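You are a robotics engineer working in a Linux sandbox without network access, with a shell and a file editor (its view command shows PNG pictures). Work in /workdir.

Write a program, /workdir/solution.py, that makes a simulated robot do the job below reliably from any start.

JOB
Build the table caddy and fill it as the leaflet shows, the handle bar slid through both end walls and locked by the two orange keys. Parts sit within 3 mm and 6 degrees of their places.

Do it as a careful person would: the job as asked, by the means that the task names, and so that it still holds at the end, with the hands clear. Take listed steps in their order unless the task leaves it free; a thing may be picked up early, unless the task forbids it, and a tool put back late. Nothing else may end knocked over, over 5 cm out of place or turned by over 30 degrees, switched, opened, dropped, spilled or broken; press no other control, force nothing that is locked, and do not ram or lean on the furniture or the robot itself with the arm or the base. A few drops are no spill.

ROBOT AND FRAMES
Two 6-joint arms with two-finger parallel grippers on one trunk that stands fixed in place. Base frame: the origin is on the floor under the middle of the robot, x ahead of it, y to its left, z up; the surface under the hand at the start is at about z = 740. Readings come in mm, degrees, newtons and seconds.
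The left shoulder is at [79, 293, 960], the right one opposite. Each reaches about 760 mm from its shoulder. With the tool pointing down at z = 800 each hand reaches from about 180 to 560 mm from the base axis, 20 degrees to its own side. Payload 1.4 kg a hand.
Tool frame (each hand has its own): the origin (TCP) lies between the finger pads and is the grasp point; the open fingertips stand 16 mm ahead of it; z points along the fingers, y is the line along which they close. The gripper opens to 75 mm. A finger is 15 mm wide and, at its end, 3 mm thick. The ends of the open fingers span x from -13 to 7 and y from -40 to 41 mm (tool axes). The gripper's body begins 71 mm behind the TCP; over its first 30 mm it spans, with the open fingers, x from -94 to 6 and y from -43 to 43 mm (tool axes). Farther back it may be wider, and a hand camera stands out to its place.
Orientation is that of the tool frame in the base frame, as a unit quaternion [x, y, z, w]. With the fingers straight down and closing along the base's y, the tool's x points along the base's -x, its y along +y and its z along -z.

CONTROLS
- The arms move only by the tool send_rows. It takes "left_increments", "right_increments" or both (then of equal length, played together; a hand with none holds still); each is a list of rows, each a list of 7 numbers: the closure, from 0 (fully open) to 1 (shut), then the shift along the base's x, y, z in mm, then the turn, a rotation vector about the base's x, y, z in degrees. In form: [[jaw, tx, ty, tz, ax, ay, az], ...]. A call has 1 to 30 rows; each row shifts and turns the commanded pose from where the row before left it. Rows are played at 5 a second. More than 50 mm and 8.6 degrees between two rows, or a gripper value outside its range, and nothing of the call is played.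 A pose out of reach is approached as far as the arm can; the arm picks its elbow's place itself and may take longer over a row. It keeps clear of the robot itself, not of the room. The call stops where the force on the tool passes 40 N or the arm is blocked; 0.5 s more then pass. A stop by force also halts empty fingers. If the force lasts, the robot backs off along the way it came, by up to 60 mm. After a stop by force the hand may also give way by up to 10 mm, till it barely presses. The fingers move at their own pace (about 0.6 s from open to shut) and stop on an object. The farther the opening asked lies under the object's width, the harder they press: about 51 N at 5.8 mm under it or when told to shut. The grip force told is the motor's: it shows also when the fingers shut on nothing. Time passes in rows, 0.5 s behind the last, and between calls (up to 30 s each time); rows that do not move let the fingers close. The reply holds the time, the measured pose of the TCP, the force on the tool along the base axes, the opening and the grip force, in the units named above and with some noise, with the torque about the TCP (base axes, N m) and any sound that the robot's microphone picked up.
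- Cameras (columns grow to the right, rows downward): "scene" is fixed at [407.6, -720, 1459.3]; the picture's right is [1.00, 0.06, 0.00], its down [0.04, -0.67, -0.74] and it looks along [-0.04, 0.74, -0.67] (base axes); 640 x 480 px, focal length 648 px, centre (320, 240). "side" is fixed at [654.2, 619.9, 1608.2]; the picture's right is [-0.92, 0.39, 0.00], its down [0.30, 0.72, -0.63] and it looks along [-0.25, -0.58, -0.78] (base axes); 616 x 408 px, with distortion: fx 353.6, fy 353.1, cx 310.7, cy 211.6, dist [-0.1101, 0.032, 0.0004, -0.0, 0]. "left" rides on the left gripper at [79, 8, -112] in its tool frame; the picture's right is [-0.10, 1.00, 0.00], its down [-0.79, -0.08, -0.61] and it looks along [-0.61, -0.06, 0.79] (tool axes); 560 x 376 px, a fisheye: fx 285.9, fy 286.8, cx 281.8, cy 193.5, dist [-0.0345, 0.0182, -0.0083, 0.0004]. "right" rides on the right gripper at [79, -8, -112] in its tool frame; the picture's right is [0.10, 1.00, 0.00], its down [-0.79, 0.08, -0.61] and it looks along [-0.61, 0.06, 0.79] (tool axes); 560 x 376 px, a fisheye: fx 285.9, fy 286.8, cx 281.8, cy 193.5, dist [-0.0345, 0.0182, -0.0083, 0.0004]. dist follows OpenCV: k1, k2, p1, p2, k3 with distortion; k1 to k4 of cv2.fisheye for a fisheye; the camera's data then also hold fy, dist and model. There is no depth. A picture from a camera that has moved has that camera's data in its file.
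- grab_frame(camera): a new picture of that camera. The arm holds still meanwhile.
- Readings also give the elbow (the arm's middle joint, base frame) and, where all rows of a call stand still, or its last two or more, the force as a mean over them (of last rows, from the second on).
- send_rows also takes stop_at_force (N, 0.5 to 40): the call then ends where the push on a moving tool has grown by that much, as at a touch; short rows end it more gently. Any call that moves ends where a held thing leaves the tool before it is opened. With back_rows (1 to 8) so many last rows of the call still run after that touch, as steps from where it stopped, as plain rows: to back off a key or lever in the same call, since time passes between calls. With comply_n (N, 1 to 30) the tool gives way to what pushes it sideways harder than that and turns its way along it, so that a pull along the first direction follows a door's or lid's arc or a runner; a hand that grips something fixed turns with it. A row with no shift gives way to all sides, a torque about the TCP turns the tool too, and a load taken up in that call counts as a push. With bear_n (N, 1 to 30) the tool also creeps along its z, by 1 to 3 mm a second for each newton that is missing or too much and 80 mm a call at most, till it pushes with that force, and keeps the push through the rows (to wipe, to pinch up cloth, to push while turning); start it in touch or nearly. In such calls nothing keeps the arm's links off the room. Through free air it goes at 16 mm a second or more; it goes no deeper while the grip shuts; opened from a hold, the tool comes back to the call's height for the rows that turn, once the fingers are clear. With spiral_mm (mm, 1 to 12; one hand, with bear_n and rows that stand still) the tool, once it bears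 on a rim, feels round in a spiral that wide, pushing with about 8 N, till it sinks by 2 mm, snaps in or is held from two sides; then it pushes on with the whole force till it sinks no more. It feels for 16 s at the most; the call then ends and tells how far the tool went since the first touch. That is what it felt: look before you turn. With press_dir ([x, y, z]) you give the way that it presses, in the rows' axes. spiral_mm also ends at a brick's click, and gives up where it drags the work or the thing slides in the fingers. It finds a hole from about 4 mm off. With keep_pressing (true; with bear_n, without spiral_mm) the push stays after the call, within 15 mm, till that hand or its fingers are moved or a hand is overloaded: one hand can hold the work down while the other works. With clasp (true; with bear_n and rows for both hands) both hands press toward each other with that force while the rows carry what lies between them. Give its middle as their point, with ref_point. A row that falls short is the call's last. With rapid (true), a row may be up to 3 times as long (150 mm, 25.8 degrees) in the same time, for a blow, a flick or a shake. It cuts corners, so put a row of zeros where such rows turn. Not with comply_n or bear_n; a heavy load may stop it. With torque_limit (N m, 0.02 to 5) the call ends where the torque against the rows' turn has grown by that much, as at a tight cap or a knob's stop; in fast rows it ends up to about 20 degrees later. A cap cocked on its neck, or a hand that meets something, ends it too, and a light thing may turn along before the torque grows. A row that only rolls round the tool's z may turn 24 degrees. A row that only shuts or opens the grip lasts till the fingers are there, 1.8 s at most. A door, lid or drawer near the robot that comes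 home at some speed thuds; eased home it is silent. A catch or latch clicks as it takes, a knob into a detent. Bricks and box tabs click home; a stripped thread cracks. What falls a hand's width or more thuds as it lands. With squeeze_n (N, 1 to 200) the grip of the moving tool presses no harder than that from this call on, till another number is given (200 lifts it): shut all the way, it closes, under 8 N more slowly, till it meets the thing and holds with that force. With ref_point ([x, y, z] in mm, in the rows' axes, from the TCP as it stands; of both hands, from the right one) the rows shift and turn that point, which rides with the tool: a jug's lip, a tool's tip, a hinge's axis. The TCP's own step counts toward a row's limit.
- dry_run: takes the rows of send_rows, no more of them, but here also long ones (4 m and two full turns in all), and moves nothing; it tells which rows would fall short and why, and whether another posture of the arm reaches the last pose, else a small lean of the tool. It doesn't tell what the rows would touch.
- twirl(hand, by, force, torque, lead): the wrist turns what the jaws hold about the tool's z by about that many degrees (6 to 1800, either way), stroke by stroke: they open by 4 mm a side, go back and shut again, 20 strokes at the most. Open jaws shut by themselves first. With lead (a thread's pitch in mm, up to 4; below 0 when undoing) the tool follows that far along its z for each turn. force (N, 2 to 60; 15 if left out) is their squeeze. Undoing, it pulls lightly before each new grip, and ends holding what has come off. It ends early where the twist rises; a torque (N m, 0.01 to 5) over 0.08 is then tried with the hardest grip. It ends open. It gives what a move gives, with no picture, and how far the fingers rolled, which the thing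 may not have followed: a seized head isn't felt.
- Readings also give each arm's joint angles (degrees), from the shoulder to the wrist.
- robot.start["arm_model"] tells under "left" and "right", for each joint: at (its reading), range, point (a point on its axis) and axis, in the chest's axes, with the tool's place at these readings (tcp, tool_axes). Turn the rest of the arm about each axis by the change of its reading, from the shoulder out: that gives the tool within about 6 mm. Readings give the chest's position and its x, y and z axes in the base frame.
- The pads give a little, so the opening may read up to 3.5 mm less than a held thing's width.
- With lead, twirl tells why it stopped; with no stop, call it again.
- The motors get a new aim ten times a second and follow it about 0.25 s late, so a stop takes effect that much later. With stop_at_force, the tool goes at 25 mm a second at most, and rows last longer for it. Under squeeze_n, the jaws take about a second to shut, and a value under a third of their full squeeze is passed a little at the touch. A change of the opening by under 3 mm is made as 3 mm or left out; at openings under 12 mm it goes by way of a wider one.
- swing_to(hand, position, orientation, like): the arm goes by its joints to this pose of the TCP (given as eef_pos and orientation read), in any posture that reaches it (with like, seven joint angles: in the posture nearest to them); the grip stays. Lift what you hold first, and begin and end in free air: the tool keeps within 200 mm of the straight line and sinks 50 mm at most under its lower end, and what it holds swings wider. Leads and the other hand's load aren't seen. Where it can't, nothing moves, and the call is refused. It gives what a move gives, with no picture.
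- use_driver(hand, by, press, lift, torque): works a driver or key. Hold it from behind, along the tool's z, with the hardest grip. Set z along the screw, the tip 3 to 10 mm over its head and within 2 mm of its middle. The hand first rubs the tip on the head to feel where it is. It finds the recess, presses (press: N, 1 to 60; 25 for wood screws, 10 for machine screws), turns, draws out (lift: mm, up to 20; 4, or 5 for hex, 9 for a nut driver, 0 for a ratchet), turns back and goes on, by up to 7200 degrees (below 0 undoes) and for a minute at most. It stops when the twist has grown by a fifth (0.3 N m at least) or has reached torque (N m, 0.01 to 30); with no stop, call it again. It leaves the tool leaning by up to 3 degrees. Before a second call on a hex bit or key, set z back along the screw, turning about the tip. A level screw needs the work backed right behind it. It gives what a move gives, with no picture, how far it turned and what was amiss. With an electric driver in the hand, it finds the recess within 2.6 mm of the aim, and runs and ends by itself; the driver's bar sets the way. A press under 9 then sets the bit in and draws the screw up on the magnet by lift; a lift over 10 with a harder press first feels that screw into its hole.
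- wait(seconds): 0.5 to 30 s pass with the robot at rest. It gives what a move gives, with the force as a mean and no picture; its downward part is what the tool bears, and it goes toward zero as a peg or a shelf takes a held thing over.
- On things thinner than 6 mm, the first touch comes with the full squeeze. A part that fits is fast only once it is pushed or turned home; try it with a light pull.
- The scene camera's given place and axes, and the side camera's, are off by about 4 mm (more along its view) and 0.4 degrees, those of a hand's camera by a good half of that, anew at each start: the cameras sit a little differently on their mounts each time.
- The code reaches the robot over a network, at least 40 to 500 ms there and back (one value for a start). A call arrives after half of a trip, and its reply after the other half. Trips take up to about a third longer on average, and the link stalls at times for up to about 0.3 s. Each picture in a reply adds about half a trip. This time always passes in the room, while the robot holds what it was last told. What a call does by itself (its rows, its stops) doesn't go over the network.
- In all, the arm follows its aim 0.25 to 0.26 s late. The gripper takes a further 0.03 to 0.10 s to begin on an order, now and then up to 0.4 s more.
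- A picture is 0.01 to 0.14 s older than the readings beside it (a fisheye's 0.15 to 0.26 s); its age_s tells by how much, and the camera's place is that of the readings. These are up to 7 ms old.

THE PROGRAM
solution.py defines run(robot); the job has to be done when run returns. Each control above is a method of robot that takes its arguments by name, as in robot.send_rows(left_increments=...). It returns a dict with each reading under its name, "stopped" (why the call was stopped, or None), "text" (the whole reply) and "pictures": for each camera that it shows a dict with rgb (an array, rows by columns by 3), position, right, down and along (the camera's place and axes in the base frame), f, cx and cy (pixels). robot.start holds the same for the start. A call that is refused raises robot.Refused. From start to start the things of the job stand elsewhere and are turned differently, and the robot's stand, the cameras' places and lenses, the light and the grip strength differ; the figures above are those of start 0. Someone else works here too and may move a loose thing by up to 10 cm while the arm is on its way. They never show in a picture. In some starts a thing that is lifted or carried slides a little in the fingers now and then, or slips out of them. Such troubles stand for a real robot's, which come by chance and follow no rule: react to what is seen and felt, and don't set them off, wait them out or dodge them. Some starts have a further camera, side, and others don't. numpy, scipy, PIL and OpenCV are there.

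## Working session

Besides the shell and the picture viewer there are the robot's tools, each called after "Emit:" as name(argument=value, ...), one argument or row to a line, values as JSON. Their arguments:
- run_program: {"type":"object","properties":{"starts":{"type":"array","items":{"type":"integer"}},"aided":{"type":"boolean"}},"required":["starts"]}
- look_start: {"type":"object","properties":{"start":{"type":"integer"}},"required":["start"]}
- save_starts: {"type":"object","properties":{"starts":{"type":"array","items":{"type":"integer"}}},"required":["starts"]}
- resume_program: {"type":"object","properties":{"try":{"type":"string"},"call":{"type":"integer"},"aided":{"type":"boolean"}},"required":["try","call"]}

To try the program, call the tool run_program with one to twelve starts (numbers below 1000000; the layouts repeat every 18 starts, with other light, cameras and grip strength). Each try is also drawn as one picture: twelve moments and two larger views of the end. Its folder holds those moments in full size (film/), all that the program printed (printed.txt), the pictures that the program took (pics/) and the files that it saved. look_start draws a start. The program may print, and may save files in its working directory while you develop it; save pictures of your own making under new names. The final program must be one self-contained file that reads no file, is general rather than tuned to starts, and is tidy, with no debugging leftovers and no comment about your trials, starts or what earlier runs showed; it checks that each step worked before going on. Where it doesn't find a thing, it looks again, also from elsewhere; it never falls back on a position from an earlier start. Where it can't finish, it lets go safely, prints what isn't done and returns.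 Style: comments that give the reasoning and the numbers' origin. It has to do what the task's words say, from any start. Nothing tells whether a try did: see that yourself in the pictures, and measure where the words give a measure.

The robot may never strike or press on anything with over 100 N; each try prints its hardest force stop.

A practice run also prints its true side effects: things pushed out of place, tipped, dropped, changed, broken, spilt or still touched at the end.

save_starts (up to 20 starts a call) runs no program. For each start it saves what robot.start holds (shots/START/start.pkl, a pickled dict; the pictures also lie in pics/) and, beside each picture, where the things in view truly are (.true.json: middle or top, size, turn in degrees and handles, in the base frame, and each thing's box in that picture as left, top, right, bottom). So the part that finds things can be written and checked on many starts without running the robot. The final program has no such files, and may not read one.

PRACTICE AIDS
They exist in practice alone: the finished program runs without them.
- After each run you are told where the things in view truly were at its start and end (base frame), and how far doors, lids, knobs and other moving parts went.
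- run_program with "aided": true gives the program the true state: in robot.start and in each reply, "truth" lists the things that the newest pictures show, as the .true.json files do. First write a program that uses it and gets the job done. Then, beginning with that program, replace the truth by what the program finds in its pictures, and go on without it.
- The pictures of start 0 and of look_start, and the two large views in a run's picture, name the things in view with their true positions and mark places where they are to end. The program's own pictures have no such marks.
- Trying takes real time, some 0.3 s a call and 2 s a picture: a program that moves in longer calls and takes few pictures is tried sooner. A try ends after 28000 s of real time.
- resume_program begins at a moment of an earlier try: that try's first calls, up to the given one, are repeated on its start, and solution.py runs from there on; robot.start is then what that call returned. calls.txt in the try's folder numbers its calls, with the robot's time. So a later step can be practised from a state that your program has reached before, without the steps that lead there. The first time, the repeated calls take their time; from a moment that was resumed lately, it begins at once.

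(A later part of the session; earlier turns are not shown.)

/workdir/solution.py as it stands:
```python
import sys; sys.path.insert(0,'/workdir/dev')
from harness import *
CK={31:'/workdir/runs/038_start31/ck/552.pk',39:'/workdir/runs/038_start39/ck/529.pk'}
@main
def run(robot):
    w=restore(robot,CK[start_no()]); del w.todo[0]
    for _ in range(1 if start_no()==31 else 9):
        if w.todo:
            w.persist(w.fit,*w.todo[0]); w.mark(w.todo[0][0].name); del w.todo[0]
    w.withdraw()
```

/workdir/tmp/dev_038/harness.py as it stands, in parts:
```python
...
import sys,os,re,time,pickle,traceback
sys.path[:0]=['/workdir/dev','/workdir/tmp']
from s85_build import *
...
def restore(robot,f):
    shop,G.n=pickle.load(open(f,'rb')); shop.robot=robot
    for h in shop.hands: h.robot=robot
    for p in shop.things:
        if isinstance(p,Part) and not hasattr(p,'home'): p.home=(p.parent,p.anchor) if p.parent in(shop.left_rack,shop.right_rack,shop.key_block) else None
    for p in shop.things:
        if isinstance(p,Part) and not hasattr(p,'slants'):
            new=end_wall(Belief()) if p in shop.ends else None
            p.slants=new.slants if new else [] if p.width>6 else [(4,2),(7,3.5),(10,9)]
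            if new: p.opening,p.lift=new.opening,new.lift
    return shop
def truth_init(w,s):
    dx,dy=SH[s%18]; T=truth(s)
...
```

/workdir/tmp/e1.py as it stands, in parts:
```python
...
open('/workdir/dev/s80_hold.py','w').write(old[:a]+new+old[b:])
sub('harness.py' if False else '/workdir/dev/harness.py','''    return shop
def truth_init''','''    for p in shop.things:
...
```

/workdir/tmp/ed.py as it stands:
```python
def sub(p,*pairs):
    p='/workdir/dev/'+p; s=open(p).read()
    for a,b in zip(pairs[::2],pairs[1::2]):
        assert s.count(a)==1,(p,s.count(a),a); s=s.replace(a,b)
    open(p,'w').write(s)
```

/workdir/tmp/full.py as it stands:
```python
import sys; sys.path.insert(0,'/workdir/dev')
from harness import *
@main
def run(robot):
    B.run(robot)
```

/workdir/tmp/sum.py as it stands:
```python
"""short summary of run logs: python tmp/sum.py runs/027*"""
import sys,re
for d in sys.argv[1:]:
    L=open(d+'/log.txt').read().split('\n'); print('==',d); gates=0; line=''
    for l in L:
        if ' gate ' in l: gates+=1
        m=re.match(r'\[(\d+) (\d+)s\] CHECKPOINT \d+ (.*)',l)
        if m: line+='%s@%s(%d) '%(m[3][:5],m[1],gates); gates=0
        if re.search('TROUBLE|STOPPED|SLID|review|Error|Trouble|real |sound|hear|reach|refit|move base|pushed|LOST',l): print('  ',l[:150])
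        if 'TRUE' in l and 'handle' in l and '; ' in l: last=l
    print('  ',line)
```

```bash
cd /workdir; python - <<'EOF'
import sys; sys.path.insert(0,'/workdir/tmp')
from ed import sub
sub('harness.py','''    return shop
def truth_init''','''    for p in shop.things:
        if isinstance(p,Part) and not hasattr(p,'webs'): p.webs=[]
    for h in shop.hands: h.__dict__.setdefault('pinching',False)
    return shop
def truth_init''')
EOF
grep -n "def ease_out" -A24 dev/s80_hold.py | head -30
```

```text
139:    def ease_out(self, hand, part, grip):
140-        """Fingers that shut at a slant lever a tall sheet against the side of its slot, where it jams, and pull the hand along.
141-
142-        So they shut lightly, and the hand swings about its wrist against that pull until the sheet is out and lies flat between the pads."""
143-        upright = part.parent.pose() @ part.anchor
144-        tool, outward = upright @ grip, np.sign(grip[1, 2]) * upright[:3, 1]
145-        for _ in range(4):
146-            hand.shut(6)
147-            against = 0
148-            for height in range(0, 33, 3):
149-                against = max(against - 1.5 * gap(tool, hand.pose())[0] @ outward, 0)
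150-                if against > 14:   # twice what a light grip takes, so the fingers have bitten harder than told
151-                    break
152-                swung = turn(np.cross(tool[:3, 2], outward) * against / 200) @ tool[:3, :3]
153-                hand.trace([pose(tool[:3, 3] + against * outward + height * Z, swung)], pressed=True)
154-                self.note("   lifted", height, round(against, 1), hand.opening, gap(tool, hand.pose())[0])
155-                if hand.opening < part.width + 0.8:
156-                    return
157-            hand.relax()
158-            hand.open(part.opening)
159-            hand.arrive(tool)
160-        raise Trouble(f"the {part.name} jams in its rack")
161-
162-    def close_on(self, hand, part, grip):
163-        """Put the open fingers round a part and shut them."""
```

Emit:
resume_program(
  try="038_start31",
  call=552,
)

```text
start 31: the program ran to its end; ended at 1002 s after 54 calls; force stops 0; side effects: none; picture: runs/043_start31/film.png
truly, at the start (base frame, mm): caddy base middle [450.0, 30.0, 746.0], turned 6.0 degrees; side wall middle [525.0, 200.0, 778.0], turned -90.0 degrees; side wall middle [615.0, 200.0, 778.0], turned -90.0 degrees; tabbed divider middle [570.0, 200.0, 778.0], turned -90.0 degrees; cross divider middle [525.0, -205.0, 770.0], turned -90.0 degrees; end wall middle [570.0, -205.0, 815.0], turned -90.0 degrees; end wall middle [615.0, -205.0, 815.0], turned -90.0 degrees; handle bar middle [425.0, -180.0, 758.0], turned -90.0 degrees; orange key middle [463.0, -345.0, 770.0], turned -90.0 degrees; orange key middle [507.0, -345.0, 770.0], turned -90.0 degrees; salt shaker middle [571.0, -22.0, 780.0], turned -178.0 degrees; pepper shaker middle [435.0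, 237.0, 780.0], turned -85.0 degrees; sauce bottle middle [354.0, 351.0, 791.0], turned 100.0 degrees; mustard bottle middle [512.0, 343.0, 791.0], turned -125.0 degrees; red letter v middle [465.0, -590.0, 783.0], turned -90.0 degrees; red letter s middle [465.0, -650.0, 783.0], turned -90.0 degrees
truly, at the end (base frame, mm): caddy base middle [394.0, 20.0, 746.0], turned 75.0 degrees; side wall middle [448.0, 5.0, 772.0], turned -105.0 degrees; side wall middle [340.0, 35.0, 772.0], turned -105.0 degrees; tabbed divider middle [394.0, 20.0, 772.0], turned -105.0 degrees; cross divider middle [394.0, 20.0, 776.0], turned 165.0 degrees; end wall middle [379.0, -34.0, 821.0], turned 165.0 degrees; end wall middle [409.0, 74.0, 821.0], turned 165.0 degrees; handle bar middle [425.0, -180.0, 758.0], turned -90.0 degrees; orange key middle [463.0, -345.0, 770.0], turned -90.0 degrees; orange key middle [507.0, -345.0, 770.0], turned -90.0 degrees; salt shaker middle [374.0, 55.0, 792.0], turned -179.0 degrees; pepper shaker middle [359.0, 3.0, 792.0], turned -142.0 degrees; sauce bottle middle [429.0, 39.0, 803.0], turned 130.0 degrees; mustard bottle middle [413.0, -14.0, 803.0], turned 175.0 degrees
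```

Emit:
resume_program(
  try="038_start39",
  call=529,
)

```text
start 39: the program ran to its end; ended at 1183 s after 102 calls; force stops 0; side effects: none; picture: runs/044_start39/film.png
truly, at the start (base frame, mm): caddy base middle [480.0, 111.0, 746.0], turned -34.0 degrees; side wall middle [525.0, 300.0, 778.0], turned -90.0 degrees; side wall middle [615.0, 300.0, 778.0], turned -90.0 degrees; tabbed divider middle [570.0, 300.0, 778.0], turned -90.0 degrees; cross divider middle [525.0, -105.0, 770.0], turned -90.0 degrees; end wall middle [570.0, -105.0, 815.0], turned -90.0 degrees; end wall middle [615.0, -105.0, 815.0], turned -90.0 degrees; handle bar middle [425.0, -80.0, 758.0], turned -90.0 degrees; orange key middle [463.0, -245.0, 770.0], turned -90.0 degrees; orange key middle [507.0, -245.0, 770.0], turned -90.0 degrees; salt shaker middle [652.0, 84.0, 780.0], turned 158.0 degrees; pepper shaker middle [417.0, 509.0, 780.0], turned 44.0 degrees; sauce bottle middle [627.0, 473.0, 791.0], turned -154.0 degrees; mustard bottle middle [433.0, 304.0, 791.0], turned -62.0 degrees
truly, at the end (base frame, mm): caddy base middle [381.0, 97.0, 746.0], turned -60.0 degrees; side wall middle [332.0, 69.0, 772.0], turned -60.0 degrees; side wall middle [429.0, 125.0, 772.0], turned -60.0 degrees; tabbed divider middle [381.0, 97.0, 772.0], turned -60.0 degrees; cross divider middle [381.0, 97.0, 776.0], turned -150.0 degrees; end wall middle [409.0, 48.0, 821.0], turned -150.0 degrees; end wall middle [353.0, 145.0, 821.0], turned -150.0 degrees; handle bar middle [380.0, 97.0, 877.0], turned -60.0 degrees; orange key middle [411.0, 43.0, 886.0], turned 29.0 degrees; orange key middle [349.0, 152.0, 886.0], turned 30.0 degrees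; salt shaker middle [344.0, 108.0, 792.0], turned 69.0 degrees; pepper shaker middle [371.0, 58.0, 792.0], turned -16.0 degrees; sauce bottle middle [392.0, 136.0, 803.0], turned -139.0 degrees; mustard bottle middle [419.0, 87.0, 803.0], turned -61.0 degrees; red letter v middle [465.0, -490.0, 783.0], turned -90.0 degrees
```

```bash
cd /workdir; grep -v "look" runs/043*/log.txt | cut -c1-170; grep -v look runs/044*/log.txt | cut -c1-170; cp tmp/full.py solution.py
```

```text
[552 0s] end wall right [  5.22  -1.74 121.35] [-0.52  0.17 -0.84]
[565 921s]    lifted 0 6.4 8.8 [-2.51 -0.02 -1.6 ]
[566 922s]    lifted 3 10.2 10.2 [ 0.43  1.24 -0.34]
[567 924s]    lifted 6 9.5 10.5 [1.07 0.96 1.82]
[568 925s]    lifted 9 7.9 10.5 [1.47 0.39 7.82]
[569 926s]    lifted 12 5.7 10.8 [1.39 0.31 9.21]
[570 928s]    lifted 15 3.7 6.0 [ 2.15  0.03 14.93]
[571 929s]    shut 5.8
[580 958s]    SLID [-1.35  0.12  3.99 -0.09 -1.71  0.04]
[588 969s] gate 48 [-0.21 -0.06 51.22 -0.06  0.03  0.  ] [-0.94 -3.22 43.02 -0.42  0.07 -0.09] F [-0.6, 0.1, 0.0]
[594 976s] gate 26 [ 1.02 -0.19 30.63  0.01 -0.17  0.  ] [ 0.05  0.71 21.06  0.17 -0.2  -0.12] F [-0.2, -0.8, 0.3]
[595 979s] home [-2.51  1.32 -0.99  0.31  0.62 -0.17] F [-2.5, 2.6, 6.9]
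[602 987s] checked end wall [-0.13  0.26  0.29  0.08 -0.08  0.01]
[602 987s] TRUE  
[602 987s] CHECKPOINT 602 end wall
[606 1002s] real 141 s
[529 0s] key right [-4.07  0.   29.14] [ 0.41  0.   -0.91]
[542 1022s]    shut 5.0
[549 1040s] spare 6.604415975838727 -5.186873643912108
[564 1061s] gate 17 [ 0.09  0.54 20.86  0.06 -0.12  0.12] [-0.27 -1.41 11.47 -0.09 -0.02 -0.1 ] F [0.9, 0.6, 0.7]
[565 1063s] home [-1.01  0.24 -0.94 -0.01 -0.08  0.09] F [-1.3, -1.7, 3.1]
[570 1068s] pushed -7.2 [ 0.57  0.37  1.24  0.08 -0.07  0.28] [ -0.05  -0.12 124.72] 1.6 -0.2
[575 1075s] pushed -2.6 [0.12 0.33 0.95 0.01 0.04 0.27] [ -1.64  -0.16 124.75] 0.6 1.2
[582 1085s] checked key [ 0.03  0.1  -0.11 -0.15  0.28  1.01]
[582 1085s] TRUE  
[582 1085s] CHECKPOINT 582 key
[582 1085s] key right [-5.3   0.   28.48] [ 0.53  0.   -0.85]
[592 1105s]    shut 5.0
[600 1126s] spare 1.4110897164517198 0.5445368220639892
[613 1145s] gate 17 [-1.14 -0.58 19.22 -0.16  0.25 -0.01] [-0.36 -0.06 10.57  0.    0.08 -0.01] F [1.8, 1.5, 0.6]
[614 1147s] home [-0.01  0.28 -0.24  0.09 -0.16  0.02] F [-1.1, -1.1, 2.8]
[621 1156s] checked key [ 0.01  0.22  0.19 -0.13  0.26 -0.63]
[627 1170s] review -0.7 [0.13 0.22 0.1  0.3  0.06 0.1 ]
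[627 1170s] TRUE  
[627 1170s] CHECKPOINT 627 key
[631 1182s] real 973 s
```

Emit:
run_program(
  starts=[42,45,48,49],
)

```text
start 42: the program ran to its end; ended at 1310 s after 631 calls; force stops 0; side effects: none; picture: runs/045_start42/film.png
truly, at the start (base frame, mm): caddy base middle [347.0, -86.0, 746.0], turned 24.0 degrees; side wall middle [475.0, 150.0, 778.0], turned -90.0 degrees; side wall middle [565.0, 150.0, 778.0], turned -90.0 degrees; tabbed divider middle [520.0, 150.0, 778.0], turned -90.0 degrees; cross divider middle [475.0, -255.0, 770.0], turned -90.0 degrees; end wall middle [520.0, -255.0, 815.0], turned -90.0 degrees; end wall middle [565.0, -255.0, 815.0], turned -90.0 degrees; handle bar middle [375.0, -230.0, 758.0], turned -90.0 degrees; orange key middle [413.0, -395.0, 770.0], turned -90.0 degrees; orange key middle [457.0, -395.0, 770.0], turned -90.0 degrees; salt shaker middle [371.0, 67.0, 780.0], turned 128.0 degrees; pepper shaker middle [361.0, 362.0, 780.0], turned -102.0 degrees; sauce bottle middle [297.0, 112.0, 791.0], turned 7.0 degrees; mustard bottle middle [519.0, 315.0, 791.0], turned 80.0 degrees; red letter v middle [415.0, -640.0, 783.0], turned -90.0 degrees
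truly, at the end (base frame, mm): caddy base middle [330.0, -56.0, 746.0], turned 16.0 degrees; side wall middle [315.0, -2.0, 772.0], turned 16.0 degrees; side wall middle [345.0, -110.0, 772.0], turned 16.0 degrees; tabbed divider middle [330.0, -56.0, 772.0], turned 16.0 degrees; cross divider middle [330.0, -56.0, 776.0], turned -74.0 degrees; end wall middle [277.0, -72.0, 821.0], turned 106.0 degrees; end wall middle [384.0, -41.0, 821.0], turned -74.0 degrees; handle bar middle [330.0, -56.0, 877.0], turned -164.0 degrees; orange key middle [270.0, -74.0, 886.0], turned 106.0 degrees; orange key middle [391.0, -39.0, 886.0], turned 106.0 degrees; salt shaker middle [349.0, -21.0, 792.0], turned 114.0 degrees; pepper shaker middle [295.0, -37.0, 792.0], turned 93.0 degrees; sauce bottle middle [365.0, -76.0, 803.0], turned 37.0 degrees; mustard bottle middle [310.0, -90.0, 803.0], turned 35.0 degrees
The caddy is built and filled.

start 45: the program ran to its end; ended at 1209 s after 675 calls; force stops 0; side effects: none; picture: runs/045_start45/film.png
truly, at the start (base frame, mm): caddy base middle [610.0, 126.0, 746.0], turned 176.0 degrees; side wall middle [475.0, 300.0, 778.0], turned -90.0 degrees; side wall middle [565.0, 300.0, 778.0], turned -90.0 degrees; tabbed divider middle [520.0, 300.0, 778.0], turned -90.0 degrees; cross divider middle [475.0, -105.0, 770.0], turned -90.0 degrees; end wall middle [520.0, -105.0, 815.0], turned -90.0 degrees; end wall middle [565.0, -105.0, 815.0], turned -90.0 degrees; handle bar middle [375.0, -80.0, 758.0], turned -90.0 degrees; orange key middle [413.0, -245.0, 770.0], turned -90.0 degrees; orange key middle [457.0, -245.0, 770.0], turned -90.0 degrees; salt shaker middle [379.0, 106.0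, 780.0], turned -147.0 degrees; pepper shaker middle [418.0, 403.0, 780.0], turned 128.0 degrees; sauce bottle middle [601.0, 472.0, 791.0], turned -4.0 degrees; mustard bottle middle [375.0, 263.0, 791.0], turned 79.0 degrees; red letter v middle [415.0, -490.0, 783.0], turned -90.0 degrees; red letter s middle [415.0, -550.0, 783.0], turned -90.0 degrees
truly, at the end (base frame, mm): caddy base middle [329.0, 113.0, 746.0], turned 165.0 degrees; side wall middle [344.0, 168.0, 772.0], turned 165.0 degrees; side wall middle [315.0, 59.0, 772.0], turned 165.0 degrees; tabbed divider middle [329.0, 114.0, 772.0], turned 165.0 degrees; cross divider middle [329.0, 113.0, 776.0], turned -105.0 degrees; end wall middle [275.0, 128.0, 821.0], turned -105.0 degrees; end wall middle [383.0, 99.0, 821.0], turned -105.0 degrees; handle bar middle [330.0, 113.0, 877.0], turned -15.0 degrees; orange key middle [390.0, 97.0, 886.0], turned 75.0 degrees; orange key middle [270.0, 130.0, 886.0], turned -105.0 degrees; salt shaker middle [363.0, 133.0, 792.0], turned -44.0 degrees; pepper shaker middle [311.0, 147.0, 792.0], turned 22.0 degrees; sauce bottle middle [348.0, 78.0, 803.0], turned -125.0 degrees; mustard bottle middle [295.0, 94.0, 803.0], turned 35.0 degrees; red letter v middle [415.0, -490.0, 783.0], turned -90.0 degrees; red letter i middle [475.0, -490.0, 783.0], turned -90.0 degrees
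The caddy is built and filled.

start 48: the program ran to its end; ended at 985 s after 623 calls; force stops 0; side effects: none; picture: runs/045_start48/film.png
truly, at the start (base frame, mm): caddy base middle [493.0, 153.0, 746.0], turned -16.0 degrees; side wall middle [475.0, 350.0, 778.0], turned -90.0 degrees; side wall middle [565.0, 350.0, 778.0], turned -90.0 degrees; tabbed divider middle [520.0, 350.0, 778.0], turned -90.0 degrees; cross divider middle [475.0, -55.0, 770.0], turned -90.0 degrees; end wall middle [520.0, -55.0, 815.0], turned -90.0 degrees; end wall middle [565.0, -55.0, 815.0], turned -90.0 degrees; handle bar middle [375.0, -30.0, 758.0], turned -90.0 degrees; orange key middle [413.0, -195.0, 770.0], turned -90.0 degrees; orange key middle [457.0, -195.0, 770.0], turned -90.0 degrees; salt shaker middle [633.0, 394.0, 780.0], turned 161.0 degrees; pepper shaker middle [428.0, 298.0, 780.0], turned -34.0 degrees; sauce bottle middle [346.0, 424.0, 791.0], turned -8.0 degrees; mustard bottle middle [325.0, 529.0, 791.0], turned 93.0 degrees; red letter v middle [415.0, -440.0, 783.0], turned -90.0 degrees; red letter s middle [415.0, -500.0, 783.0], turned -90.0 degrees
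truly, at the end (base frame, mm): caddy base middle [333.0, 148.0, 746.0], turned 29.0 degrees; side wall middle [306.0, 197.0, 772.0], turned -151.0 degrees; side wall middle [361.0, 99.0, 772.0], turned 29.0 degrees; tabbed divider middle [333.0, 148.0, 772.0], turned 29.0 degrees; cross divider middle [333.0, 148.0, 776.0], turned -61.0 degrees; end wall middle [383.0, 175.0, 821.0], turned -61.0 degrees; end wall middle [285.0, 121.0, 821.0], turned -61.0 degrees; handle bar middle [333.0, 147.0, 877.0], turned 29.0 degrees; orange key middle [388.0, 178.0, 886.0], turned -61.0 degrees; orange key middle [278.0, 116.0, 886.0], turned -61.0 degrees; salt shaker middle [322.0, 109.0, 792.0], turned 41.0 degrees; pepper shaker middle [372.0, 138.0, 792.0], turned -50.0 degrees; sauce bottle middle [296.0, 160.0, 803.0], turned -39.0 degrees; mustard bottle middle [342.0, 185.0, 803.0], turned -178.0 degrees; red letter v middle [415.0, -440.0, 783.0], turned -90.0 degrees; red letter s middle [415.0, -500.0, 783.0], turned -90.0 degrees
The caddy is built and filled.

start 49: the program ran to its end; ended at 1050 s after 597 calls; force stops 0; side effects: none; picture: runs/045_start49/film.png
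truly, at the start (base frame, mm): caddy base middle [450.0, 30.0, 746.0], turned 6.0 degrees; side wall middle [525.0, 200.0, 778.0], turned -90.0 degrees; side wall middle [615.0, 200.0, 778.0], turned -90.0 degrees; tabbed divider middle [570.0, 200.0, 778.0], turned -90.0 degrees; cross divider middle [525.0, -205.0, 770.0], turned -90.0 degrees; end wall middle [570.0, -205.0, 815.0], turned -90.0 degrees; end wall middle [615.0, -205.0, 815.0], turned -90.0 degrees; handle bar middle [425.0, -180.0, 758.0], turned -90.0 degrees; orange key middle [463.0, -345.0, 770.0], turned -90.0 degrees; orange key middle [507.0, -345.0, 770.0], turned -90.0 degrees; salt shaker middle [571.0, -22.0, 780.0], turned -178.0 degrees; pepper shaker middle [435.0, 237.0, 780.0], turned -85.0 degrees; sauce bottle middle [354.0, 351.0, 791.0], turned 100.0 degrees; mustard bottle middle [512.0, 343.0, 791.0], turned -125.0 degrees
truly, at the end (base frame, mm): caddy base middle [396.0, 24.0, 746.0], turned 75.0 degrees; side wall middle [450.0, 9.0, 772.0], turned -105.0 degrees; side wall middle [342.0, 39.0, 772.0], turned -105.0 degrees; tabbed divider middle [396.0, 24.0, 772.0], turned -105.0 degrees; cross divider middle [396.0, 24.0, 776.0], turned 165.0 degrees; end wall middle [381.0, -30.0, 821.0], turned 165.0 degrees; end wall middle [411.0, 77.0, 821.0], turned 165.0 degrees; handle bar middle [396.0, 24.0, 877.0], turned -106.0 degrees; orange key middle [379.0, -36.0, 886.0], turned -15.0 degrees; orange key middle [413.0, 85.0, 886.0], turned -16.0 degrees; salt shaker middle [377.0, 59.0, 792.0], turned -179.0 degrees; pepper shaker middle [361.0, 5.0, 792.0], turned -145.0 degrees; sauce bottle middle [430.0, 42.0, 803.0], turned 130.0 degrees; mustard bottle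 middle [416.0, -11.0, 803.0], turned 175.0 degrees
The caddy is built and filled.
```

```bash
cd /workdir; cat tmp/judge.py; python tmp/sum.py runs/045* | cut -c1-220
```

```text
"""python tmp/judge.py FILE...: each line holds 'name middle [x, y, z], turned a degrees; ...' (or short: name x y z a;). Offsets of all parts in the base's axes."""
import sys,re,numpy as np
def R(a): a=np.radians(a); return np.array([[np.cos(a),-np.sin(a)],[np.sin(a),np.cos(a)]])
def wrap(a,p): return (a+p/2)%p-p/2
SEATS={'side':[(0,56,772,0),(0,-56,772,0)],'tabb':[(0,0,772,0)],'cros':[(0,0,776,90)],'end':[(56,0,821,90),(-56,0,821,90)],'hand':[(0,0,877,0)],'key':[(62.8,0,886,90),(-62.8,0,886,90)],
 'salt':[(-28,-28,792,None)],'pepp':[(28,-28,792,None)],'sauc':[(-28,28,803,None)],'must':[(28,28,803,None)]}
def judge(line):
    T=[]
    for item in line.split(';'):
        n=re.findall(r'-?\d+\.?\d*',item.split(':')[-1])
        k=next((k for k in ['base']+list(SEATS) if k in item.split(':')[-1]),None)
        if k and len(n)>=4: T.append((k,np.array(n[:4],float)))
    b=next(v for k,v in T if k=='base'); best=None
    for flip in(0,180):
        c,yaw=b[:2].copy(),b[3]+flip
        for it in range(2):
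            rows=[]
            for k,v in T:
                if k=='base': continue
                p=(v[:2]-c)@R(yaw); s=min(SEATS[k],key=lambda s:np.hypot(*(p-s[:2])))
                rows.append((k,np.r_[p-s[:2],v[2]-s[2]],0 if s[3] is None else wrap(v[3]-yaw-s[3],180),np.array(s[:2])))
            if it==0:   # the rounding of the base's own numbers is evened out by the snug walls
                f=[r for r in rows if r[0] in('side','tabb','cros') and np.abs(r[1]).max()<2]
                if f: c=c+R(yaw)@(np.sum([r[1][:2] for r in f],0)/(len(f)+1))
        worst=max(np.linalg.norm(r[1]) for r in rows); tot=sum(np.linalg.norm(r[1]) for r in rows)
        if best is None or tot<best[2]: best=(worst,rows,tot)
    worst,rows,_=best; ang=max(abs(r[2]) for r in rows)
    return '%s %d parts, worst %.1f mm %.0f deg | '%('OK  ' if worst<=3 and ang<=6 and len(rows)==13 else 'FAIL',len(rows),worst,ang)+' '.join('%s %.1f'%(r[0],np.linalg.norm(r[1])) for r in rows if np.linalg.norm(r[1])>1.2)
if __name__=='__main__':
    for f in sys.argv[1:]:
        for line in open(f):
            if 'base' in line: print(line.split(':')[0][:12] if ':' in line else f,judge(line))
== runs/045_start42
   [20 32s] move base right [-30.   68.7  12. ] [1. 0. 0.] [318. -52.] -165.0 8
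   [156 366s]    SLID [ 0.33  0.11  5.84  0.12 -0.92  0.05]
   [256 576s]    refit pepper shaker 0.38 0.35
   [256 576s]    refit pepper shaker 0.38 0.33
   [341 754s]    refit mustard bottle 0.44 0.44
   [341 754s]    refit mustard bottle 0.44 0.42
   [555 1166s] pushed 5.1 [ 0.42  0.03  0.78  0.64 -0.26 -0.07] [  0.08  -0.03 124.56] -1.1 2.7
   [560 1173s] pushed 3.7 [ 0.35  0.06  1.14  0.39  0.24 -0.19] [  2.93  -0.02 124.51] 1.7 0.3
   [614 1269s] pushed -2.1 [ 0.23  0.23  0.19 -0.31 -0.04 -0.18] [ -0.15   0.08 124.49] 1.2 2.4
   [627 1296s] review 0.0 [0.15 0.22 0.09 0.4  0.06 0.1 ]
   [631 1310s] real 1411 s
   surve@20(0) base@57(0) side @88(1) tabbe@133(2) side @167(1) cross@203(2) salt @238(1) peppe@272(1) sauce@323(1) musta@359(1) end w@398(2) end w@441(2) handl@525(2) key@567(1) key@627(2) 
== runs/045_start45
   [20 29s] move base left [-21.   -68.7   10.66] [ 0.87 -0.   -0.5 ] [325.5 110. ] 165.0 43
   [209 415s]    SLID [-1.83 -0.15 -1.72  0.17 -0.04 -0.02]
   [237 457s] STOPPED stopped in row 7 (left hand): the held thing left the tool; the commanded pose is now the measured one
   [237 457s] TROUBLE the pepper shaker slipped out of the fingers
   [385 734s]    refit mustard bottle 0.4 0.34
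   [385 734s]    refit mustard bottle 0.4 0.34
   [387 736s]    SLID [-3.67  0.52  1.05  0.08 -0.87  0.01]
   [396 748s]    refit mustard bottle 0.45 0.55
   [396 748s]    refit mustard bottle 0.45 0.61
   [615 1100s] pushed -4.0 [-0.43  0.52  0.4  -0.32 -0.03  0.14] [ -0.14  -0.05 124.72] 2.9 -1.3
   [620 1106s] pushed -3.9 [ 0.21  0.42  0.89 -0.18 -0.07 -0.06] [  2.58  -0.21 124.72] 0.6 1.3
   [658 1169s] pushed 3.0 [-0.2   0.43  2.49  0.07 -0.34  0.04] [  0.05   0.   124.56] 1.7 0.4
   [671 1196s] review 0.4 [0.16 0.27 0.09 0.41 0.06 0.11]
   [675 1209s] real 1258 s
   surve@20(0) base@61(0) side @89(1) tabbe@122(1) side @152(1) cross@188(2) salt @227(1) views@261(0) peppe@298(1) sauce@370(1) musta@405(1) end w@448(2) end w@491(2) handl@573(2) key@627(1) key@671(1) 
== runs/045_start48
   [20 27s] move base left [-26.  -68.7  12. ] [-1.  0.  0.] [327. 146.] 30.00000000000001 29
   [200 347s]    refit salt shaker 0.3 0.35
   [200 347s]    refit salt shaker 0.3 0.35
   [292 493s]    SLID [-1.59  0.44  0.    0.21 -0.26 -0.02]
   [352 594s]    refit end wall 0.1 0.1
   [352 594s]    refit end wall 0.1 0.1
   [361 604s]    refit end wall 0.05 0.04
   [361 604s]    refit end wall 0.05 0.07
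   [373 617s]    refit end wall 0.02 0.02
   [373 617s]    refit end wall 0.02 0.05
   [386 635s]    refit end wall 0.0 0.01
   [386 635s]    refit end wall 0.0 0.07
   [448 748s]    SLID [-0.4   0.01 -1.64  0.05 -0.13  0.07]
   [547 873s] pushed -4.4 [ 0.06 -0.17  2.23  0.43 -0.54  0.07] [  0.33  -0.68 124.69] 1.0 0.4
   [552 877s] pushed -2.0 [ 0.86 -0.11  0.44 -0.06 -0.1   0.08] [ -1.24  -0.61 124.72] 0.1 1.7
   [564 896s]    refit key block 0.49 0.52
   [564 896s]    refit key block 0.49 0.52
   [606 948s] pushed -2.3 [-0.81 -0.7   0.66 -0.26  0.28 -0.4 ] [ -0.77  -0.65 124.69] 0.5 0.7
   [619 973s] review -0.2 [0.14 0.23 0.11 0.35 0.06 0.11]
   [623 985s] real 1167 s
   surve@20(0) base@36(0) side @66(1) tabbe@98(1) side @136(2) cross@173(2) salt @228(1) peppe@267(1) sauce@300(1) musta@337(1) end w@386(2) end w@429(2) handl@516(2) key@559(1) key@619(2) 
== runs/045_start49
   [20 26s] move base right [27.39 68.7  11.9 ] [ 0.99  0.   -0.14] [393.  20.] -105.00000000000003 20
   [66 158s]    SLID [-1.51 -0.03 -0.38 -0.09 -1.62  0.05]
   [119 246s]    refit left rack 0.17 0.19
   [119 246s]    refit left rack 0.17 0.19
   [127 261s]    refit side wall 0.18 0.52
   [129 263s]    SLID [ 0.45 -0.04 12.63 -0.04 -0.29  0.08]
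   [207 397s]    refit salt shaker 0.44 0.47
   [207 397s]    refit salt shaker 0.44 0.47
   [245 461s]    SLID [2.71 0.07 0.15 0.11 0.91 0.02]
   [250 468s]    refit pepper shaker 0.19 0.26
   [250 468s]    refit pepper shaker 0.19 0.23
   [274 511s]    refit sauce bottle 0.44 0.45
   [274 511s]    refit sauce bottle 0.44 0.4
   [310 576s]    refit mustard bottle 0.32 0.36
   [310 576s]    refit mustard bottle 0.32 0.38
   [397 744s]    SLID [-2.91 -0.03  3.16  0.1   0.81  0.06]
   [440 814s]    SLID [ 1.74  0.03  0.39 -0.06  0.07 -0.31]
   [539 948s] pushed -5.2 [-0.02  0.27  0.12 -0.23  0.11  0.02] [ -2.33  -0.01 124.96] 0.4 1.0
   [580 1014s] pushed 2.7 [-0.42  0.39  0.65  0.06  0.21 -0.  ] [  0.16   0.21 124.76] 0.5 0.8
   [593 1037s] review -0.5 [0.14 0.25 0.12 0.48 0.08 0.11]
   [597 1050s] real 1215 s
   surve@20(0) base@41(0) side @76(1) tabbe@108(1) side @141(1) cross@181(2) salt @221(1) peppe@259(1) sauce@293(1) musta@326(1) end w@370(2) end w@422(2) handl@504(2) key@546(1) key@593(1) 
```

```bash
cd /workdir; ls runs/045_start42; cat > tmp/j045.txt <<'EOF'
42: base 330 -56 746 16; side 315 -2 772 16; side 345 -110 772 16; tabb 330 -56 772 16; cros 330 -56 776 -74; end 277 -72 821 106; end 384 -41 821 -74; hand 330 -56 877 -164; key 270 -74 886 106; key 391 -39 886 106; salt 349 -21 792 0; pepp 295 -37 792 0; sauc 365 -76 803 0; must 310 -90 803 0
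45: base 329 113 746 165; side 344 168 772 165; side 315 59 772 165; tabb 329 114 772 165; cros 329 113 776 -105; end 275 128 821 -105; end 383 99 821 -105; hand 330 113 877 -15; key 390 97 886 75; key 270 130 886 -105; salt 363 133 792 0; pepp 311 147 792 0; sauc 348 78 803 0; must 295 94 803 0
48: base 333 148 746 29; side 306 197 772 -151; side 361 99 772 29; tabb 333 148 772 29; cros 333 148 776 -61; end 383 175 821 -61; end 285 121 821 -61; hand 333 147 877 29; key 388 178 886 -61; key 278 116 886 -61; salt 322 109 792 0; pepp 372 138 792 0; sauc 296 160 803 0; must 342 185 803 0
49: base 396 24 746 75; side 450 9 772 -105; side 342 39 772 -105; tabb 396 24 772 -105; cros 396 24 776 165; end 381 -30 821 165; end 411 77 821 165; hand 396 24 877 -106; key 379 -36 886 -15; key 413 85 886 -16; salt 377 59 792 0; pepp 361 5 792 0; sauc 430 42 803 0; must 416 -11 803 0
EOF
python tmp/judge.py tmp/j045.txt; sed -n '/^\[33[7-9]/,/^\[387/p' runs/045_start48/log.txt | cut -c1-230
```

```text
calls.txt
ck
film
film.png
log.txt
moves.txt
ov
pics
printed.txt
solution.py
42 OK   13 parts, worst 1.0 mm 0 deg | 
45 OK   13 parts, worst 1.7 mm 0 deg | key 1.5 pepp 1.7 sauc 1.5
48 OK   13 parts, worst 2.4 mm 0 deg | key 1.6 sauc 1.4 must 2.4
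49 OK   13 parts, worst 1.8 mm 1 deg | end 1.2 sauc 1.8
[337 565s]   look r base:27 sidewa:7 tabbed:0 crossd:77 saltsh:0 pepper:0 sauceb:48 mustar:0 handle:0 
[337 565s] checked mustard bottle [ 0.31 -0.09  0.    0.    0.    0.  ]
[337 565s] TRUE  
[337 565s] CHECKPOINT 337 mustard bottle
[337 565s] end wall left [ -7.43   0.   119.69] [ 0.74  0.   -0.67]
[341 574s]   look l rightr:100 keyblo:91 endwal:72 handle:100 key:78 key:33 endwal:96 
[345 580s]   look l rightr:100 keyblo:92 endwal:55 handle:97 key:92 key:60 endwal:44 
[346 582s]    shut 5.7
[352 594s]   look r base:27 sidewa:8 tabbed:0 crossd:86 saltsh:0 pepper:0 sauceb:45 mustar:0 handle:0 endwal:10 
[352 594s]    refit end wall 0.1 0.1
[352 594s]    refit end wall 0.1 0.1
[354 596s]   look l rightr:100 sidewa:72 crossd:62 endwal:74 saltsh:88 pepper:77 sauceb:100 handle:11 endwal:84 
[361 604s]   look r base:27 sidewa:8 tabbed:0 crossd:86 saltsh:0 pepper:10 sauceb:29 mustar:0 handle:0 endwal:4 
[361 604s]    refit end wall 0.05 0.04
[361 604s]    refit end wall 0.05 0.07
[363 606s]   look l rightr:98 keyblo:100 sidewa:75 endwal:73 saltsh:54 pepper:68 sauceb:87 mustar:3 handle:82 crossd:50 endwal:84 
[367 612s] gate 48 [ 0.21 -1.54 51.34 -0.14  0.09 -0.16] [-1.   -1.72 42.99 -0.35  0.22 -0.01] F [0.6, -0.9, 1.0]
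[373 617s]   look r base:26 sidewa:6 tabbed:0 crossd:63 saltsh:0 pepper:2 sauceb:51 mustar:0 handle:0 endwal:1 
[373 617s]    refit end wall 0.02 0.02
[373 617s]    refit end wall 0.02 0.05
[375 619s]   look l rightr:95 keyblo:97 base:12 sidewa:66 tabbed:36 sidewa:93 endwal:65 saltsh:64 pepper:71 sauceb:74 mustar:21 handle:94 endwal:70 
[376 622s] gate 26 [-0.89 -0.4  30.08 -0.04  0.04  0.09] [-0.66 -0.9  21.02 -0.22  0.11  0.05] F [0.4, 0.9, 1.1]
[377 624s] home [ 4.14  0.28 -0.88 -0.06 -0.78 -0.47] F [-3.1, 2.9, 10.6]
[382 631s]   look l leftra:100 rightr:98 keyblo:95 base:100 sidewa:90 tabbed:33 sidewa:87 crossd:0 endwal:69 saltsh:78 pepper:35 sauceb:74 mustar:43 handle:100 endwal:73 
[386 635s]   look r base:24 sidewa:7 tabbed:0 crossd:59 endwal:0 saltsh:0 pepper:10 sauceb:32 mustar:0 handle:0 
[386 635s]    refit end wall 0.0 0.01
[386 635s]    refit end wall 0.0 0.07
[386 635s] checked end wall [-0.    0.22  0.02 -0.29 -0.01 -0.12]
[386 635s] TRUE  
[386 635s] CHECKPOINT 386 end wall
[386 635s] end wall right [  6.43   0.   120.66] [-0.64  0.   -0.77]
[391 649s]   look r rightr:91 keyblo:95 base:97 sidewa:55 tabbed:95 crossd:78 saltsh:82 handle:84 key:94 endwal:100 
[395 655s]   look r rightr:81 keyblo:97 base:99 sidewa:56 tabbed:83 crossd:70 endwal:78 saltsh:64 handle:83 key:97 endwal:96 
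[399 660s]    shut 5.7
[403 672s]   look l leftra:100 rightr:99 keyblo:100 base:100 sidewa:80 tabbed:33 sidewa:90 crossd:0 endwal:76 saltsh:89 pepper:41 sauceb:77 mustar:38 handle:100 key:33 key:23 endwal:71 
[405 674s]   look r leftra:97 base:74 sidewa:11 tabbed:11 sidewa:39 crossd:37 endwal:81 endwal:100 pepper:61 sauceb:100 mustar:61 
[408 679s]   look l leftra:100 rightr:99 keyblo:98 base:100 sidewa:90 tabbed:33 sidewa:92 crossd:6 endwal:78 saltsh:68 pepper:41 sauceb:67 mustar:57 handle:100 key:33 key:26 endwal:76 
[410 680s]   look r leftra:98 base:54 sidewa:21 tabbed:20 sidewa:33 crossd:26 endwal:76 endwal:100 pepper:60 sauceb:100 mustar:53 
[414 686s] gate 48 [ 0.95  1.75 52.    0.35 -0.31  0.07] [ 2.2   0.7  42.54 -0.15 -0.37 -0.06] F [0.4, -0.1, 1.0]
[418 690s]   look l leftra:100 rightr:98 keyblo:98 base:100 sidewa:85 tabbed:33 sidewa:71 crossd:0 endwal:73 saltsh:68 pepper:41 sauceb:66 mustar:59 handle:100 key:53 key:23 endwal:83 
[420 691s]   look r leftra:98 base:75 sidewa:17 tabbed:50 sidewa:48 crossd:41 endwal:82 endwal:100 pepper:62 sauceb:94 mustar:61 
[421 694s] gate 26 [ 0.16  0.1  29.28 -0.03 -0.19 -0.07] [ 0.73  0.34 20.89  0.06 -0.15 -0.13] F [0.1, 0.6, 1.2]
[422 697s] home [-1.9  -0.73 -1.16 -0.07  0.44  0.1 ] F [0.1, -0.5, 5.3]
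[427 703s]   look l leftra:100 rightr:98 keyblo:98 base:100 sidewa:80 tabbed:33 sidewa:83 crossd:0 endwal:72 saltsh:47 pepper:47 sauceb:62 mustar:70 handle:100 key:46 key:23 endwal:83 
[429 705s]   look r leftra:97 base:88 sidewa:100 tabbed:16 sidewa:77 crossd:37 endwal:72 endwal:56 saltsh:60 pepper:39 sauceb:62 mustar:50 
[429 705s] checked end wall [-0.32 -0.15 -0.14  0.02 -0.1  -0.04]
[429 705s] TRUE  
[429 705s] CHECKPOINT 429 end wall
[429 705s] handle bar left [75.24  0.   10.11] [ 0.28  0.   -0.96]
[434 718s]   look l rightr:100 keyblo:98 handle:89 key:100 
[437 722s]   look l rightr:100 keyblo:100 handle:88 
[441 727s]    shut 15.1
[446 746s]   look r leftra:100 base:100 sidewa:82 tabbed:60 crossd:75 endwal:72 endwal:73 saltsh:61 pepper:58 sauceb:70 mustar:55 handle:88 
[448 748s]   look l leftra:98 handle:92 
[448 748s]    SLID [-0.4   0.01 -1.64  0.05 -0.13  0.07]
[453 753s]   look r leftra:100 base:100 sidewa:79 tabbed:40 crossd:77 endwal:68 endwal:75 saltsh:58 pepper:51 sauceb:70 mustar:62 handle:89 
[455 754s]   look l leftra:86 rightr:100 handle:92 
[459 760s] gate 148 [152.39  -0.49  -0.62  -0.17  -0.12  -0.02] [141.52   0.01   0.29   0.07   0.13   0.02] F [4.3, -0.8, 0.3]
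[461 761s]   look r leftra:100 handle:87 base:100 sidewa:85 tabbed:50 crossd:75 endwal:70 endwal:74 saltsh:67 pepper:41 sauceb:73 mustar:55 
[463 763s]   look l leftra:78 rightr:100 handle:92 
[463 763s]    seen [140.77   0.78   0.21   0.1    0.28   0.09]
[466 765s]   look r leftra:100 handle:91 base:100 sidewa:82 tabbed:58 crossd:77 endwal:75 endwal:72 saltsh:61 pepper:48 sauceb:70 mustar:51 
[468 767s]   look l leftra:83 rightr:100 handle:92 
[468 767s] slid 135 [136.36   0.6   -0.1    0.1    0.27   0.06] [332.7  145.04]
[471 772s]   look r leftra:100 handle:94 base:100 sidewa:82 tabbed:58 crossd:80 endwal:76 endwal:75 saltsh:58 pepper:48 sauceb:66 mustar:48 
[473 774s]   look l leftra:98 rightr:100 handle:92 
[473 774s] slid 105 [106.18   0.59   0.12   0.26  -0.14   0.04] [332.71 144.96]
[476 778s]   look r leftra:100 handle:91 base:100 sidewa:84 tabbed:50 crossd:70 endwal:77 endwal:71 saltsh:64 pepper:55 sauceb:70 mustar:58 
[478 780s]   look l leftra:98 rightr:94 handle:92 
[478 780s] slid 75 [75.24  0.86  0.35  0.18  0.05 -0.09] [332.78 144.75]
[481 784s]   look r leftra:100 handle:97 base:100 sidewa:87 tabbed:58 crossd:70 endwal:76 endwal:74 saltsh:61 pepper:41 sauceb:63 mustar:65 
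[483 786s]   look l leftra:99 rightr:100 endwal:91 handle:91 
[483 786s] slid 48 [48.42 -0.29 -0.21  0.6  -0.21 -0.12] [332.39 145.35]
[485 789s]   look r leftra:100 base:100 sidewa:87 tabbed:50 crossd:62 endwal:77 endwal:71 saltsh:61 pepper:48 sauceb:73 mustar:58 handle:96 
[487 791s]   look l leftra:99 rightr:100 endwal:89 handle:89 
[492 796s]   look r leftra:100 base:100 sidewa:88 tabbed:50 crossd:65 endwal:77 endwal:72 saltsh:61 pepper:37 sauceb:76 mustar:58 handle:88 
[494 797s]   look l leftra:98 rightr:100 endwal:86 handle:91 
[495 799s] gate 36 [40.83 -0.16  0.3   0.18 -0.11  0.14] [28.43  0.02 -0.08  0.14  0.   -0.06] F [2.2, -0.3, -1.3]
[497 800s]   look r leftra:100 handle:88 base:100 sidewa:81 tabbed:58 crossd:65 endwal:77 endwal:75 saltsh:58 pepper:34 sauceb:76 mustar:62 
[499 802s]   look l leftra:98 rightr:98 endwal:93 pepper:44 handle:91 
[499 802s]    seen [27.96 -0.39  0.16  0.05  0.05 -0.05]
[502 805s]   look r leftra:100 handle:90 base:100 sidewa:83 tabbed:58 crossd:67 endwal:80 endwal:75 saltsh:61 pepper:44 sauceb:73 mustar:64 
[504 807s]   look l leftra:99 rightr:96 endwal:91 pepper:0 mustar:77 handle:91 sidewa:75 
[504 807s] slid 22 [23.28 -0.54  0.14  0.05 -0.45 -0.08] [332.15 145.45]
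[507 811s]   look r leftra:100 handle:82 base:100 sidewa:85 tabbed:50 crossd:62 endwal:73 endwal:78 saltsh:61 pepper:51 sauceb:76 mustar:62 
[509 813s]   look l leftra:95 rightr:84 sidewa:66 endwal:94 pepper:40 mustar:92 handle:80 
[509 813s] slid 1.5 [ 1.71 -0.47  0.06  0.08 -0.24 -0.06] [332.24 145.21]
[514 819s]   look l leftra:94 rightr:90 base:75 sidewa:14 sidewa:66 endwal:94 pepper:38 mustar:86 handle:88 
[516 821s]   look r leftra:100 base:97 sidewa:86 tabbed:50 crossd:60 endwal:83 endwal:73 saltsh:52 pepper:44 sauceb:76 mustar:62 handle:85 
[516 821s] bar [ 1.65 -0.33 -0.34 -0.29  0.03  0.05] 3.5917281750193055 -2.8898472026032778
[516 821s] TRUE  
[516 821s] CHECKPOINT 516 handle bar
[516 821s] key left [-7.43  0.   26.69] [ 0.74  0.   -0.67]
[521 835s]   look l rightr:100 keyblo:100 key:47 key:15 
[524 839s]   look l rightr:92 keyblo:99 key:100 key:9 
[526 842s]    shut 5.0
[531 856s]   look r endwal:80 endwal:78 sauceb:89 mustar:80 handle:47 key:84 
[533 858s]   look l rightr:95 keyblo:100 sidewa:94 endwal:44 endwal:87 saltsh:51 pepper:73 sauceb:83 mustar:69 handle:97 key:100 key:36 
[533 858s] spare 3.873239160295249 -2.6775252266566127
[538 862s]   look r endwal:76 endwal:78 sauceb:89 mustar:86 handle:53 key:86 
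[540 864s]   look l rightr:96 keyblo:100 sidewa:95 endwal:46 endwal:88 saltsh:45 pepper:72 sauceb:87 mustar:70 handle:97 key:100 key:27 
[541 866s] gate 17 [-0.4  -0.25 20.64 -0.18  0.11 -0.22] [ 0.28 -1.2  11.92 -0.55  0.04  0.26] F [0.1, -0.4, 0.6]
[542 868s] home [ 1.08  1.03 -0.7   0.22 -0.2  -0.12] F [-0.1, 0.1, 3.2]
[545 871s]   look r endwal:83 sauceb:84 mustar:86 handle:70 endwal:76 key:87 
[547 873s]   look l rightr:100 keyblo:100 sidewa:81 endwal:58 endwal:84 saltsh:44 pepper:84 sauceb:65 mustar:55 handle:91 key:63 
[547 873s] pushed -4.4 [ 0.06 -0.17  2.23  0.43 -0.54  0.07] [  0.33  -0.68 124.69] 1.0 0.4
[550 876s]   look r endwal:83 endwal:81 sauceb:88 mustar:87 key:84 handle:63 
[552 877s]   look l rightr:100 keyblo:100 sidewa:92 tabbed:44 endwal:68 endwal:86 saltsh:51 pepper:84 sauceb:66 mustar:53 handle:92 key:72 
[552 877s] pushed -2.0 [ 0.86 -0.11  0.44 -0.06 -0.1   0.08] [ -1.24  -0.61 124.72] 0.1 1.7
[557 883s]   look l rightr:100 keyblo:100 sidewa:88 tabbed:20 endwal:87 endwal:85 saltsh:38 pepper:93 sauceb:68 mustar:71 handle:96 key:67 key:100 
[559 885s]   look r endwal:70 endwal:71 sauceb:89 mustar:79 handle:51 key:88 
[559 885s] checked key [ 0.07 -0.03 -0.07  0.15  0.19 -0.68]
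[559 885s] TRUE  
[559 885s] CHECKPOINT 559 key
[559 885s] key right [ 2.76  0.   29.61] [-0.28  0.   -0.96]
[564 896s]   look r rightr:38 keyblo:49 
[564 896s]    refit key block 0.49 0.52
[564 896s]    refit key block 0.49 0.52
[568 900s]   look r rightr:100 keyblo:81 
[570 903s]    shut 5.0
[574 913s]   look l rightr:100 keyblo:100 sidewa:80 tabbed:12 endwal:83 endwal:88 saltsh:61 pepper:81 sauceb:65 mustar:72 handle:96 key:100 key:95 
[576 915s]   look r leftra:100 rightr:82 base:81 sidewa:60 tabbed:6 sidewa:46 crossd:34 endwal:89 endwal:80 pepper:48 sauceb:76 mustar:86 handle:88 key:85 
[576 915s] spare 1.0456261346714442 0.3278065052589625
[582 922s]   look l rightr:100 keyblo:100 sidewa:92 endwal:90 endwal:86 saltsh:61 pepper:93 sauceb:63 mustar:75 handle:96 key:100 key:97 
[584 923s]   look r leftra:100 rightr:100 base:82 sidewa:60 tabbed:7 sidewa:44 crossd:33 endwal:84 endwal:62 pepper:39 sauceb:64 mustar:70 handle:92 key:91 
[586 927s] gate 17 [ 0.26 -0.34 20.88 -0.32 -0.04  0.05] [-0.95 -2.22 15.97 -0.27  0.61  0.03] F [-0.4, -1.6, 6.2]
[588 928s]   look l rightr:98 keyblo:100 sidewa:76 endwal:81 endwal:82 saltsh:64 pepper:88 sauceb:68 mustar:75 handle:94 key:92 key:86 
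[590 930s]   look r leftra:100 rightr:100 base:80 sidewa:64 tabbed:7 sidewa:51 crossd:26 endwal:87 endwal:60 pepper:44 sauceb:64 mustar:79 handle:70 key:86 
[590 930s]    seen [-0.93 -2.64 17.24 -0.13  1.28  0.36]
[595 935s]   look l rightr:100 keyblo:97 sidewa:76 endwal:72 endwal:84 saltsh:60 pepper:88 sauceb:57 mustar:80 handle:95 key:87 key:100 
[597 937s]   look r leftra:100 rightr:100 base:82 sidewa:62 tabbed:7 sidewa:50 crossd:22 endwal:86 endwal:63 pepper:45 sauceb:77 mustar:88 handle:87 key:86 
[600 942s] gate 17 [ 0.07 -0.02 20.17 -0.1  -0.11 -0.1 ] [-0.25 -0.31 11.97  0.02  0.06 -0.  ] F [0.5, 0.2, -0.3]
[601 943s] home [-0.44  0.09 -0.17  0.14  0.41 -0.03] F [-2.4, -3.4, 1.8]
[604 946s]   look l rightr:96 keyblo:97 sidewa:88 saltsh:70 pepper:87 key:87 endwal:84 sauceb:65 mustar:77 handle:98 key:100 endwal:90 
[606 948s]   look r leftra:100 rightr:100 base:82 sidewa:60 tabbed:8 sidewa:44 crossd:43 endwal:82 endwal:67 saltsh:10 pepper:58 sauceb:72 mustar:64 handle:86 key:92 
[606 948s] pushed -2.3 [-0.81 -0.7   0.66 -0.26  0.28 -0.4 ] [ -0.77  -0.65 124.69] 0.5 0.7
[611 954s]   look l rightr:100 keyblo:100 sidewa:92 endwal:93 endwal:85 saltsh:66 pepper:93 sauceb:63 mustar:75 handle:96 key:100 key:100 
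[613 956s]   look r leftra:100 rightr:86 base:81 sidewa:67 tabbed:9 sidewa:46 crossd:39 endwal:88 endwal:60 pepper:62 sauceb:81 mustar:70 handle:94 key:100 
[613 956s] checked key [-0.18 -0.24  0.3  -0.21 -1.3   0.23]
[616 964s]   look l leftra:100 rightr:94 keyblo:100 base:94 tabbed:53 sidewa:71 crossd:57 endwal:72 endwal:78 saltsh:60 pepper:68 sauceb:61 mustar:77 handle:78 key:100 key:100 
[619 973s]   look r leftra:100 rightr:83 base:87 sidewa:76 tabbed:100 sidewa:94 crossd:100 endwal:87 endwal:69 saltsh:38 pepper:20 sauceb:81 handle:88 key:50 
[619 973s] review -0.2 [0.14 0.23 0.11 0.35 0.06 0.11]
[619 973s] TRUE  
[619 973s] CHECKPOINT 619 key
[623 985s] real 1167 s
```

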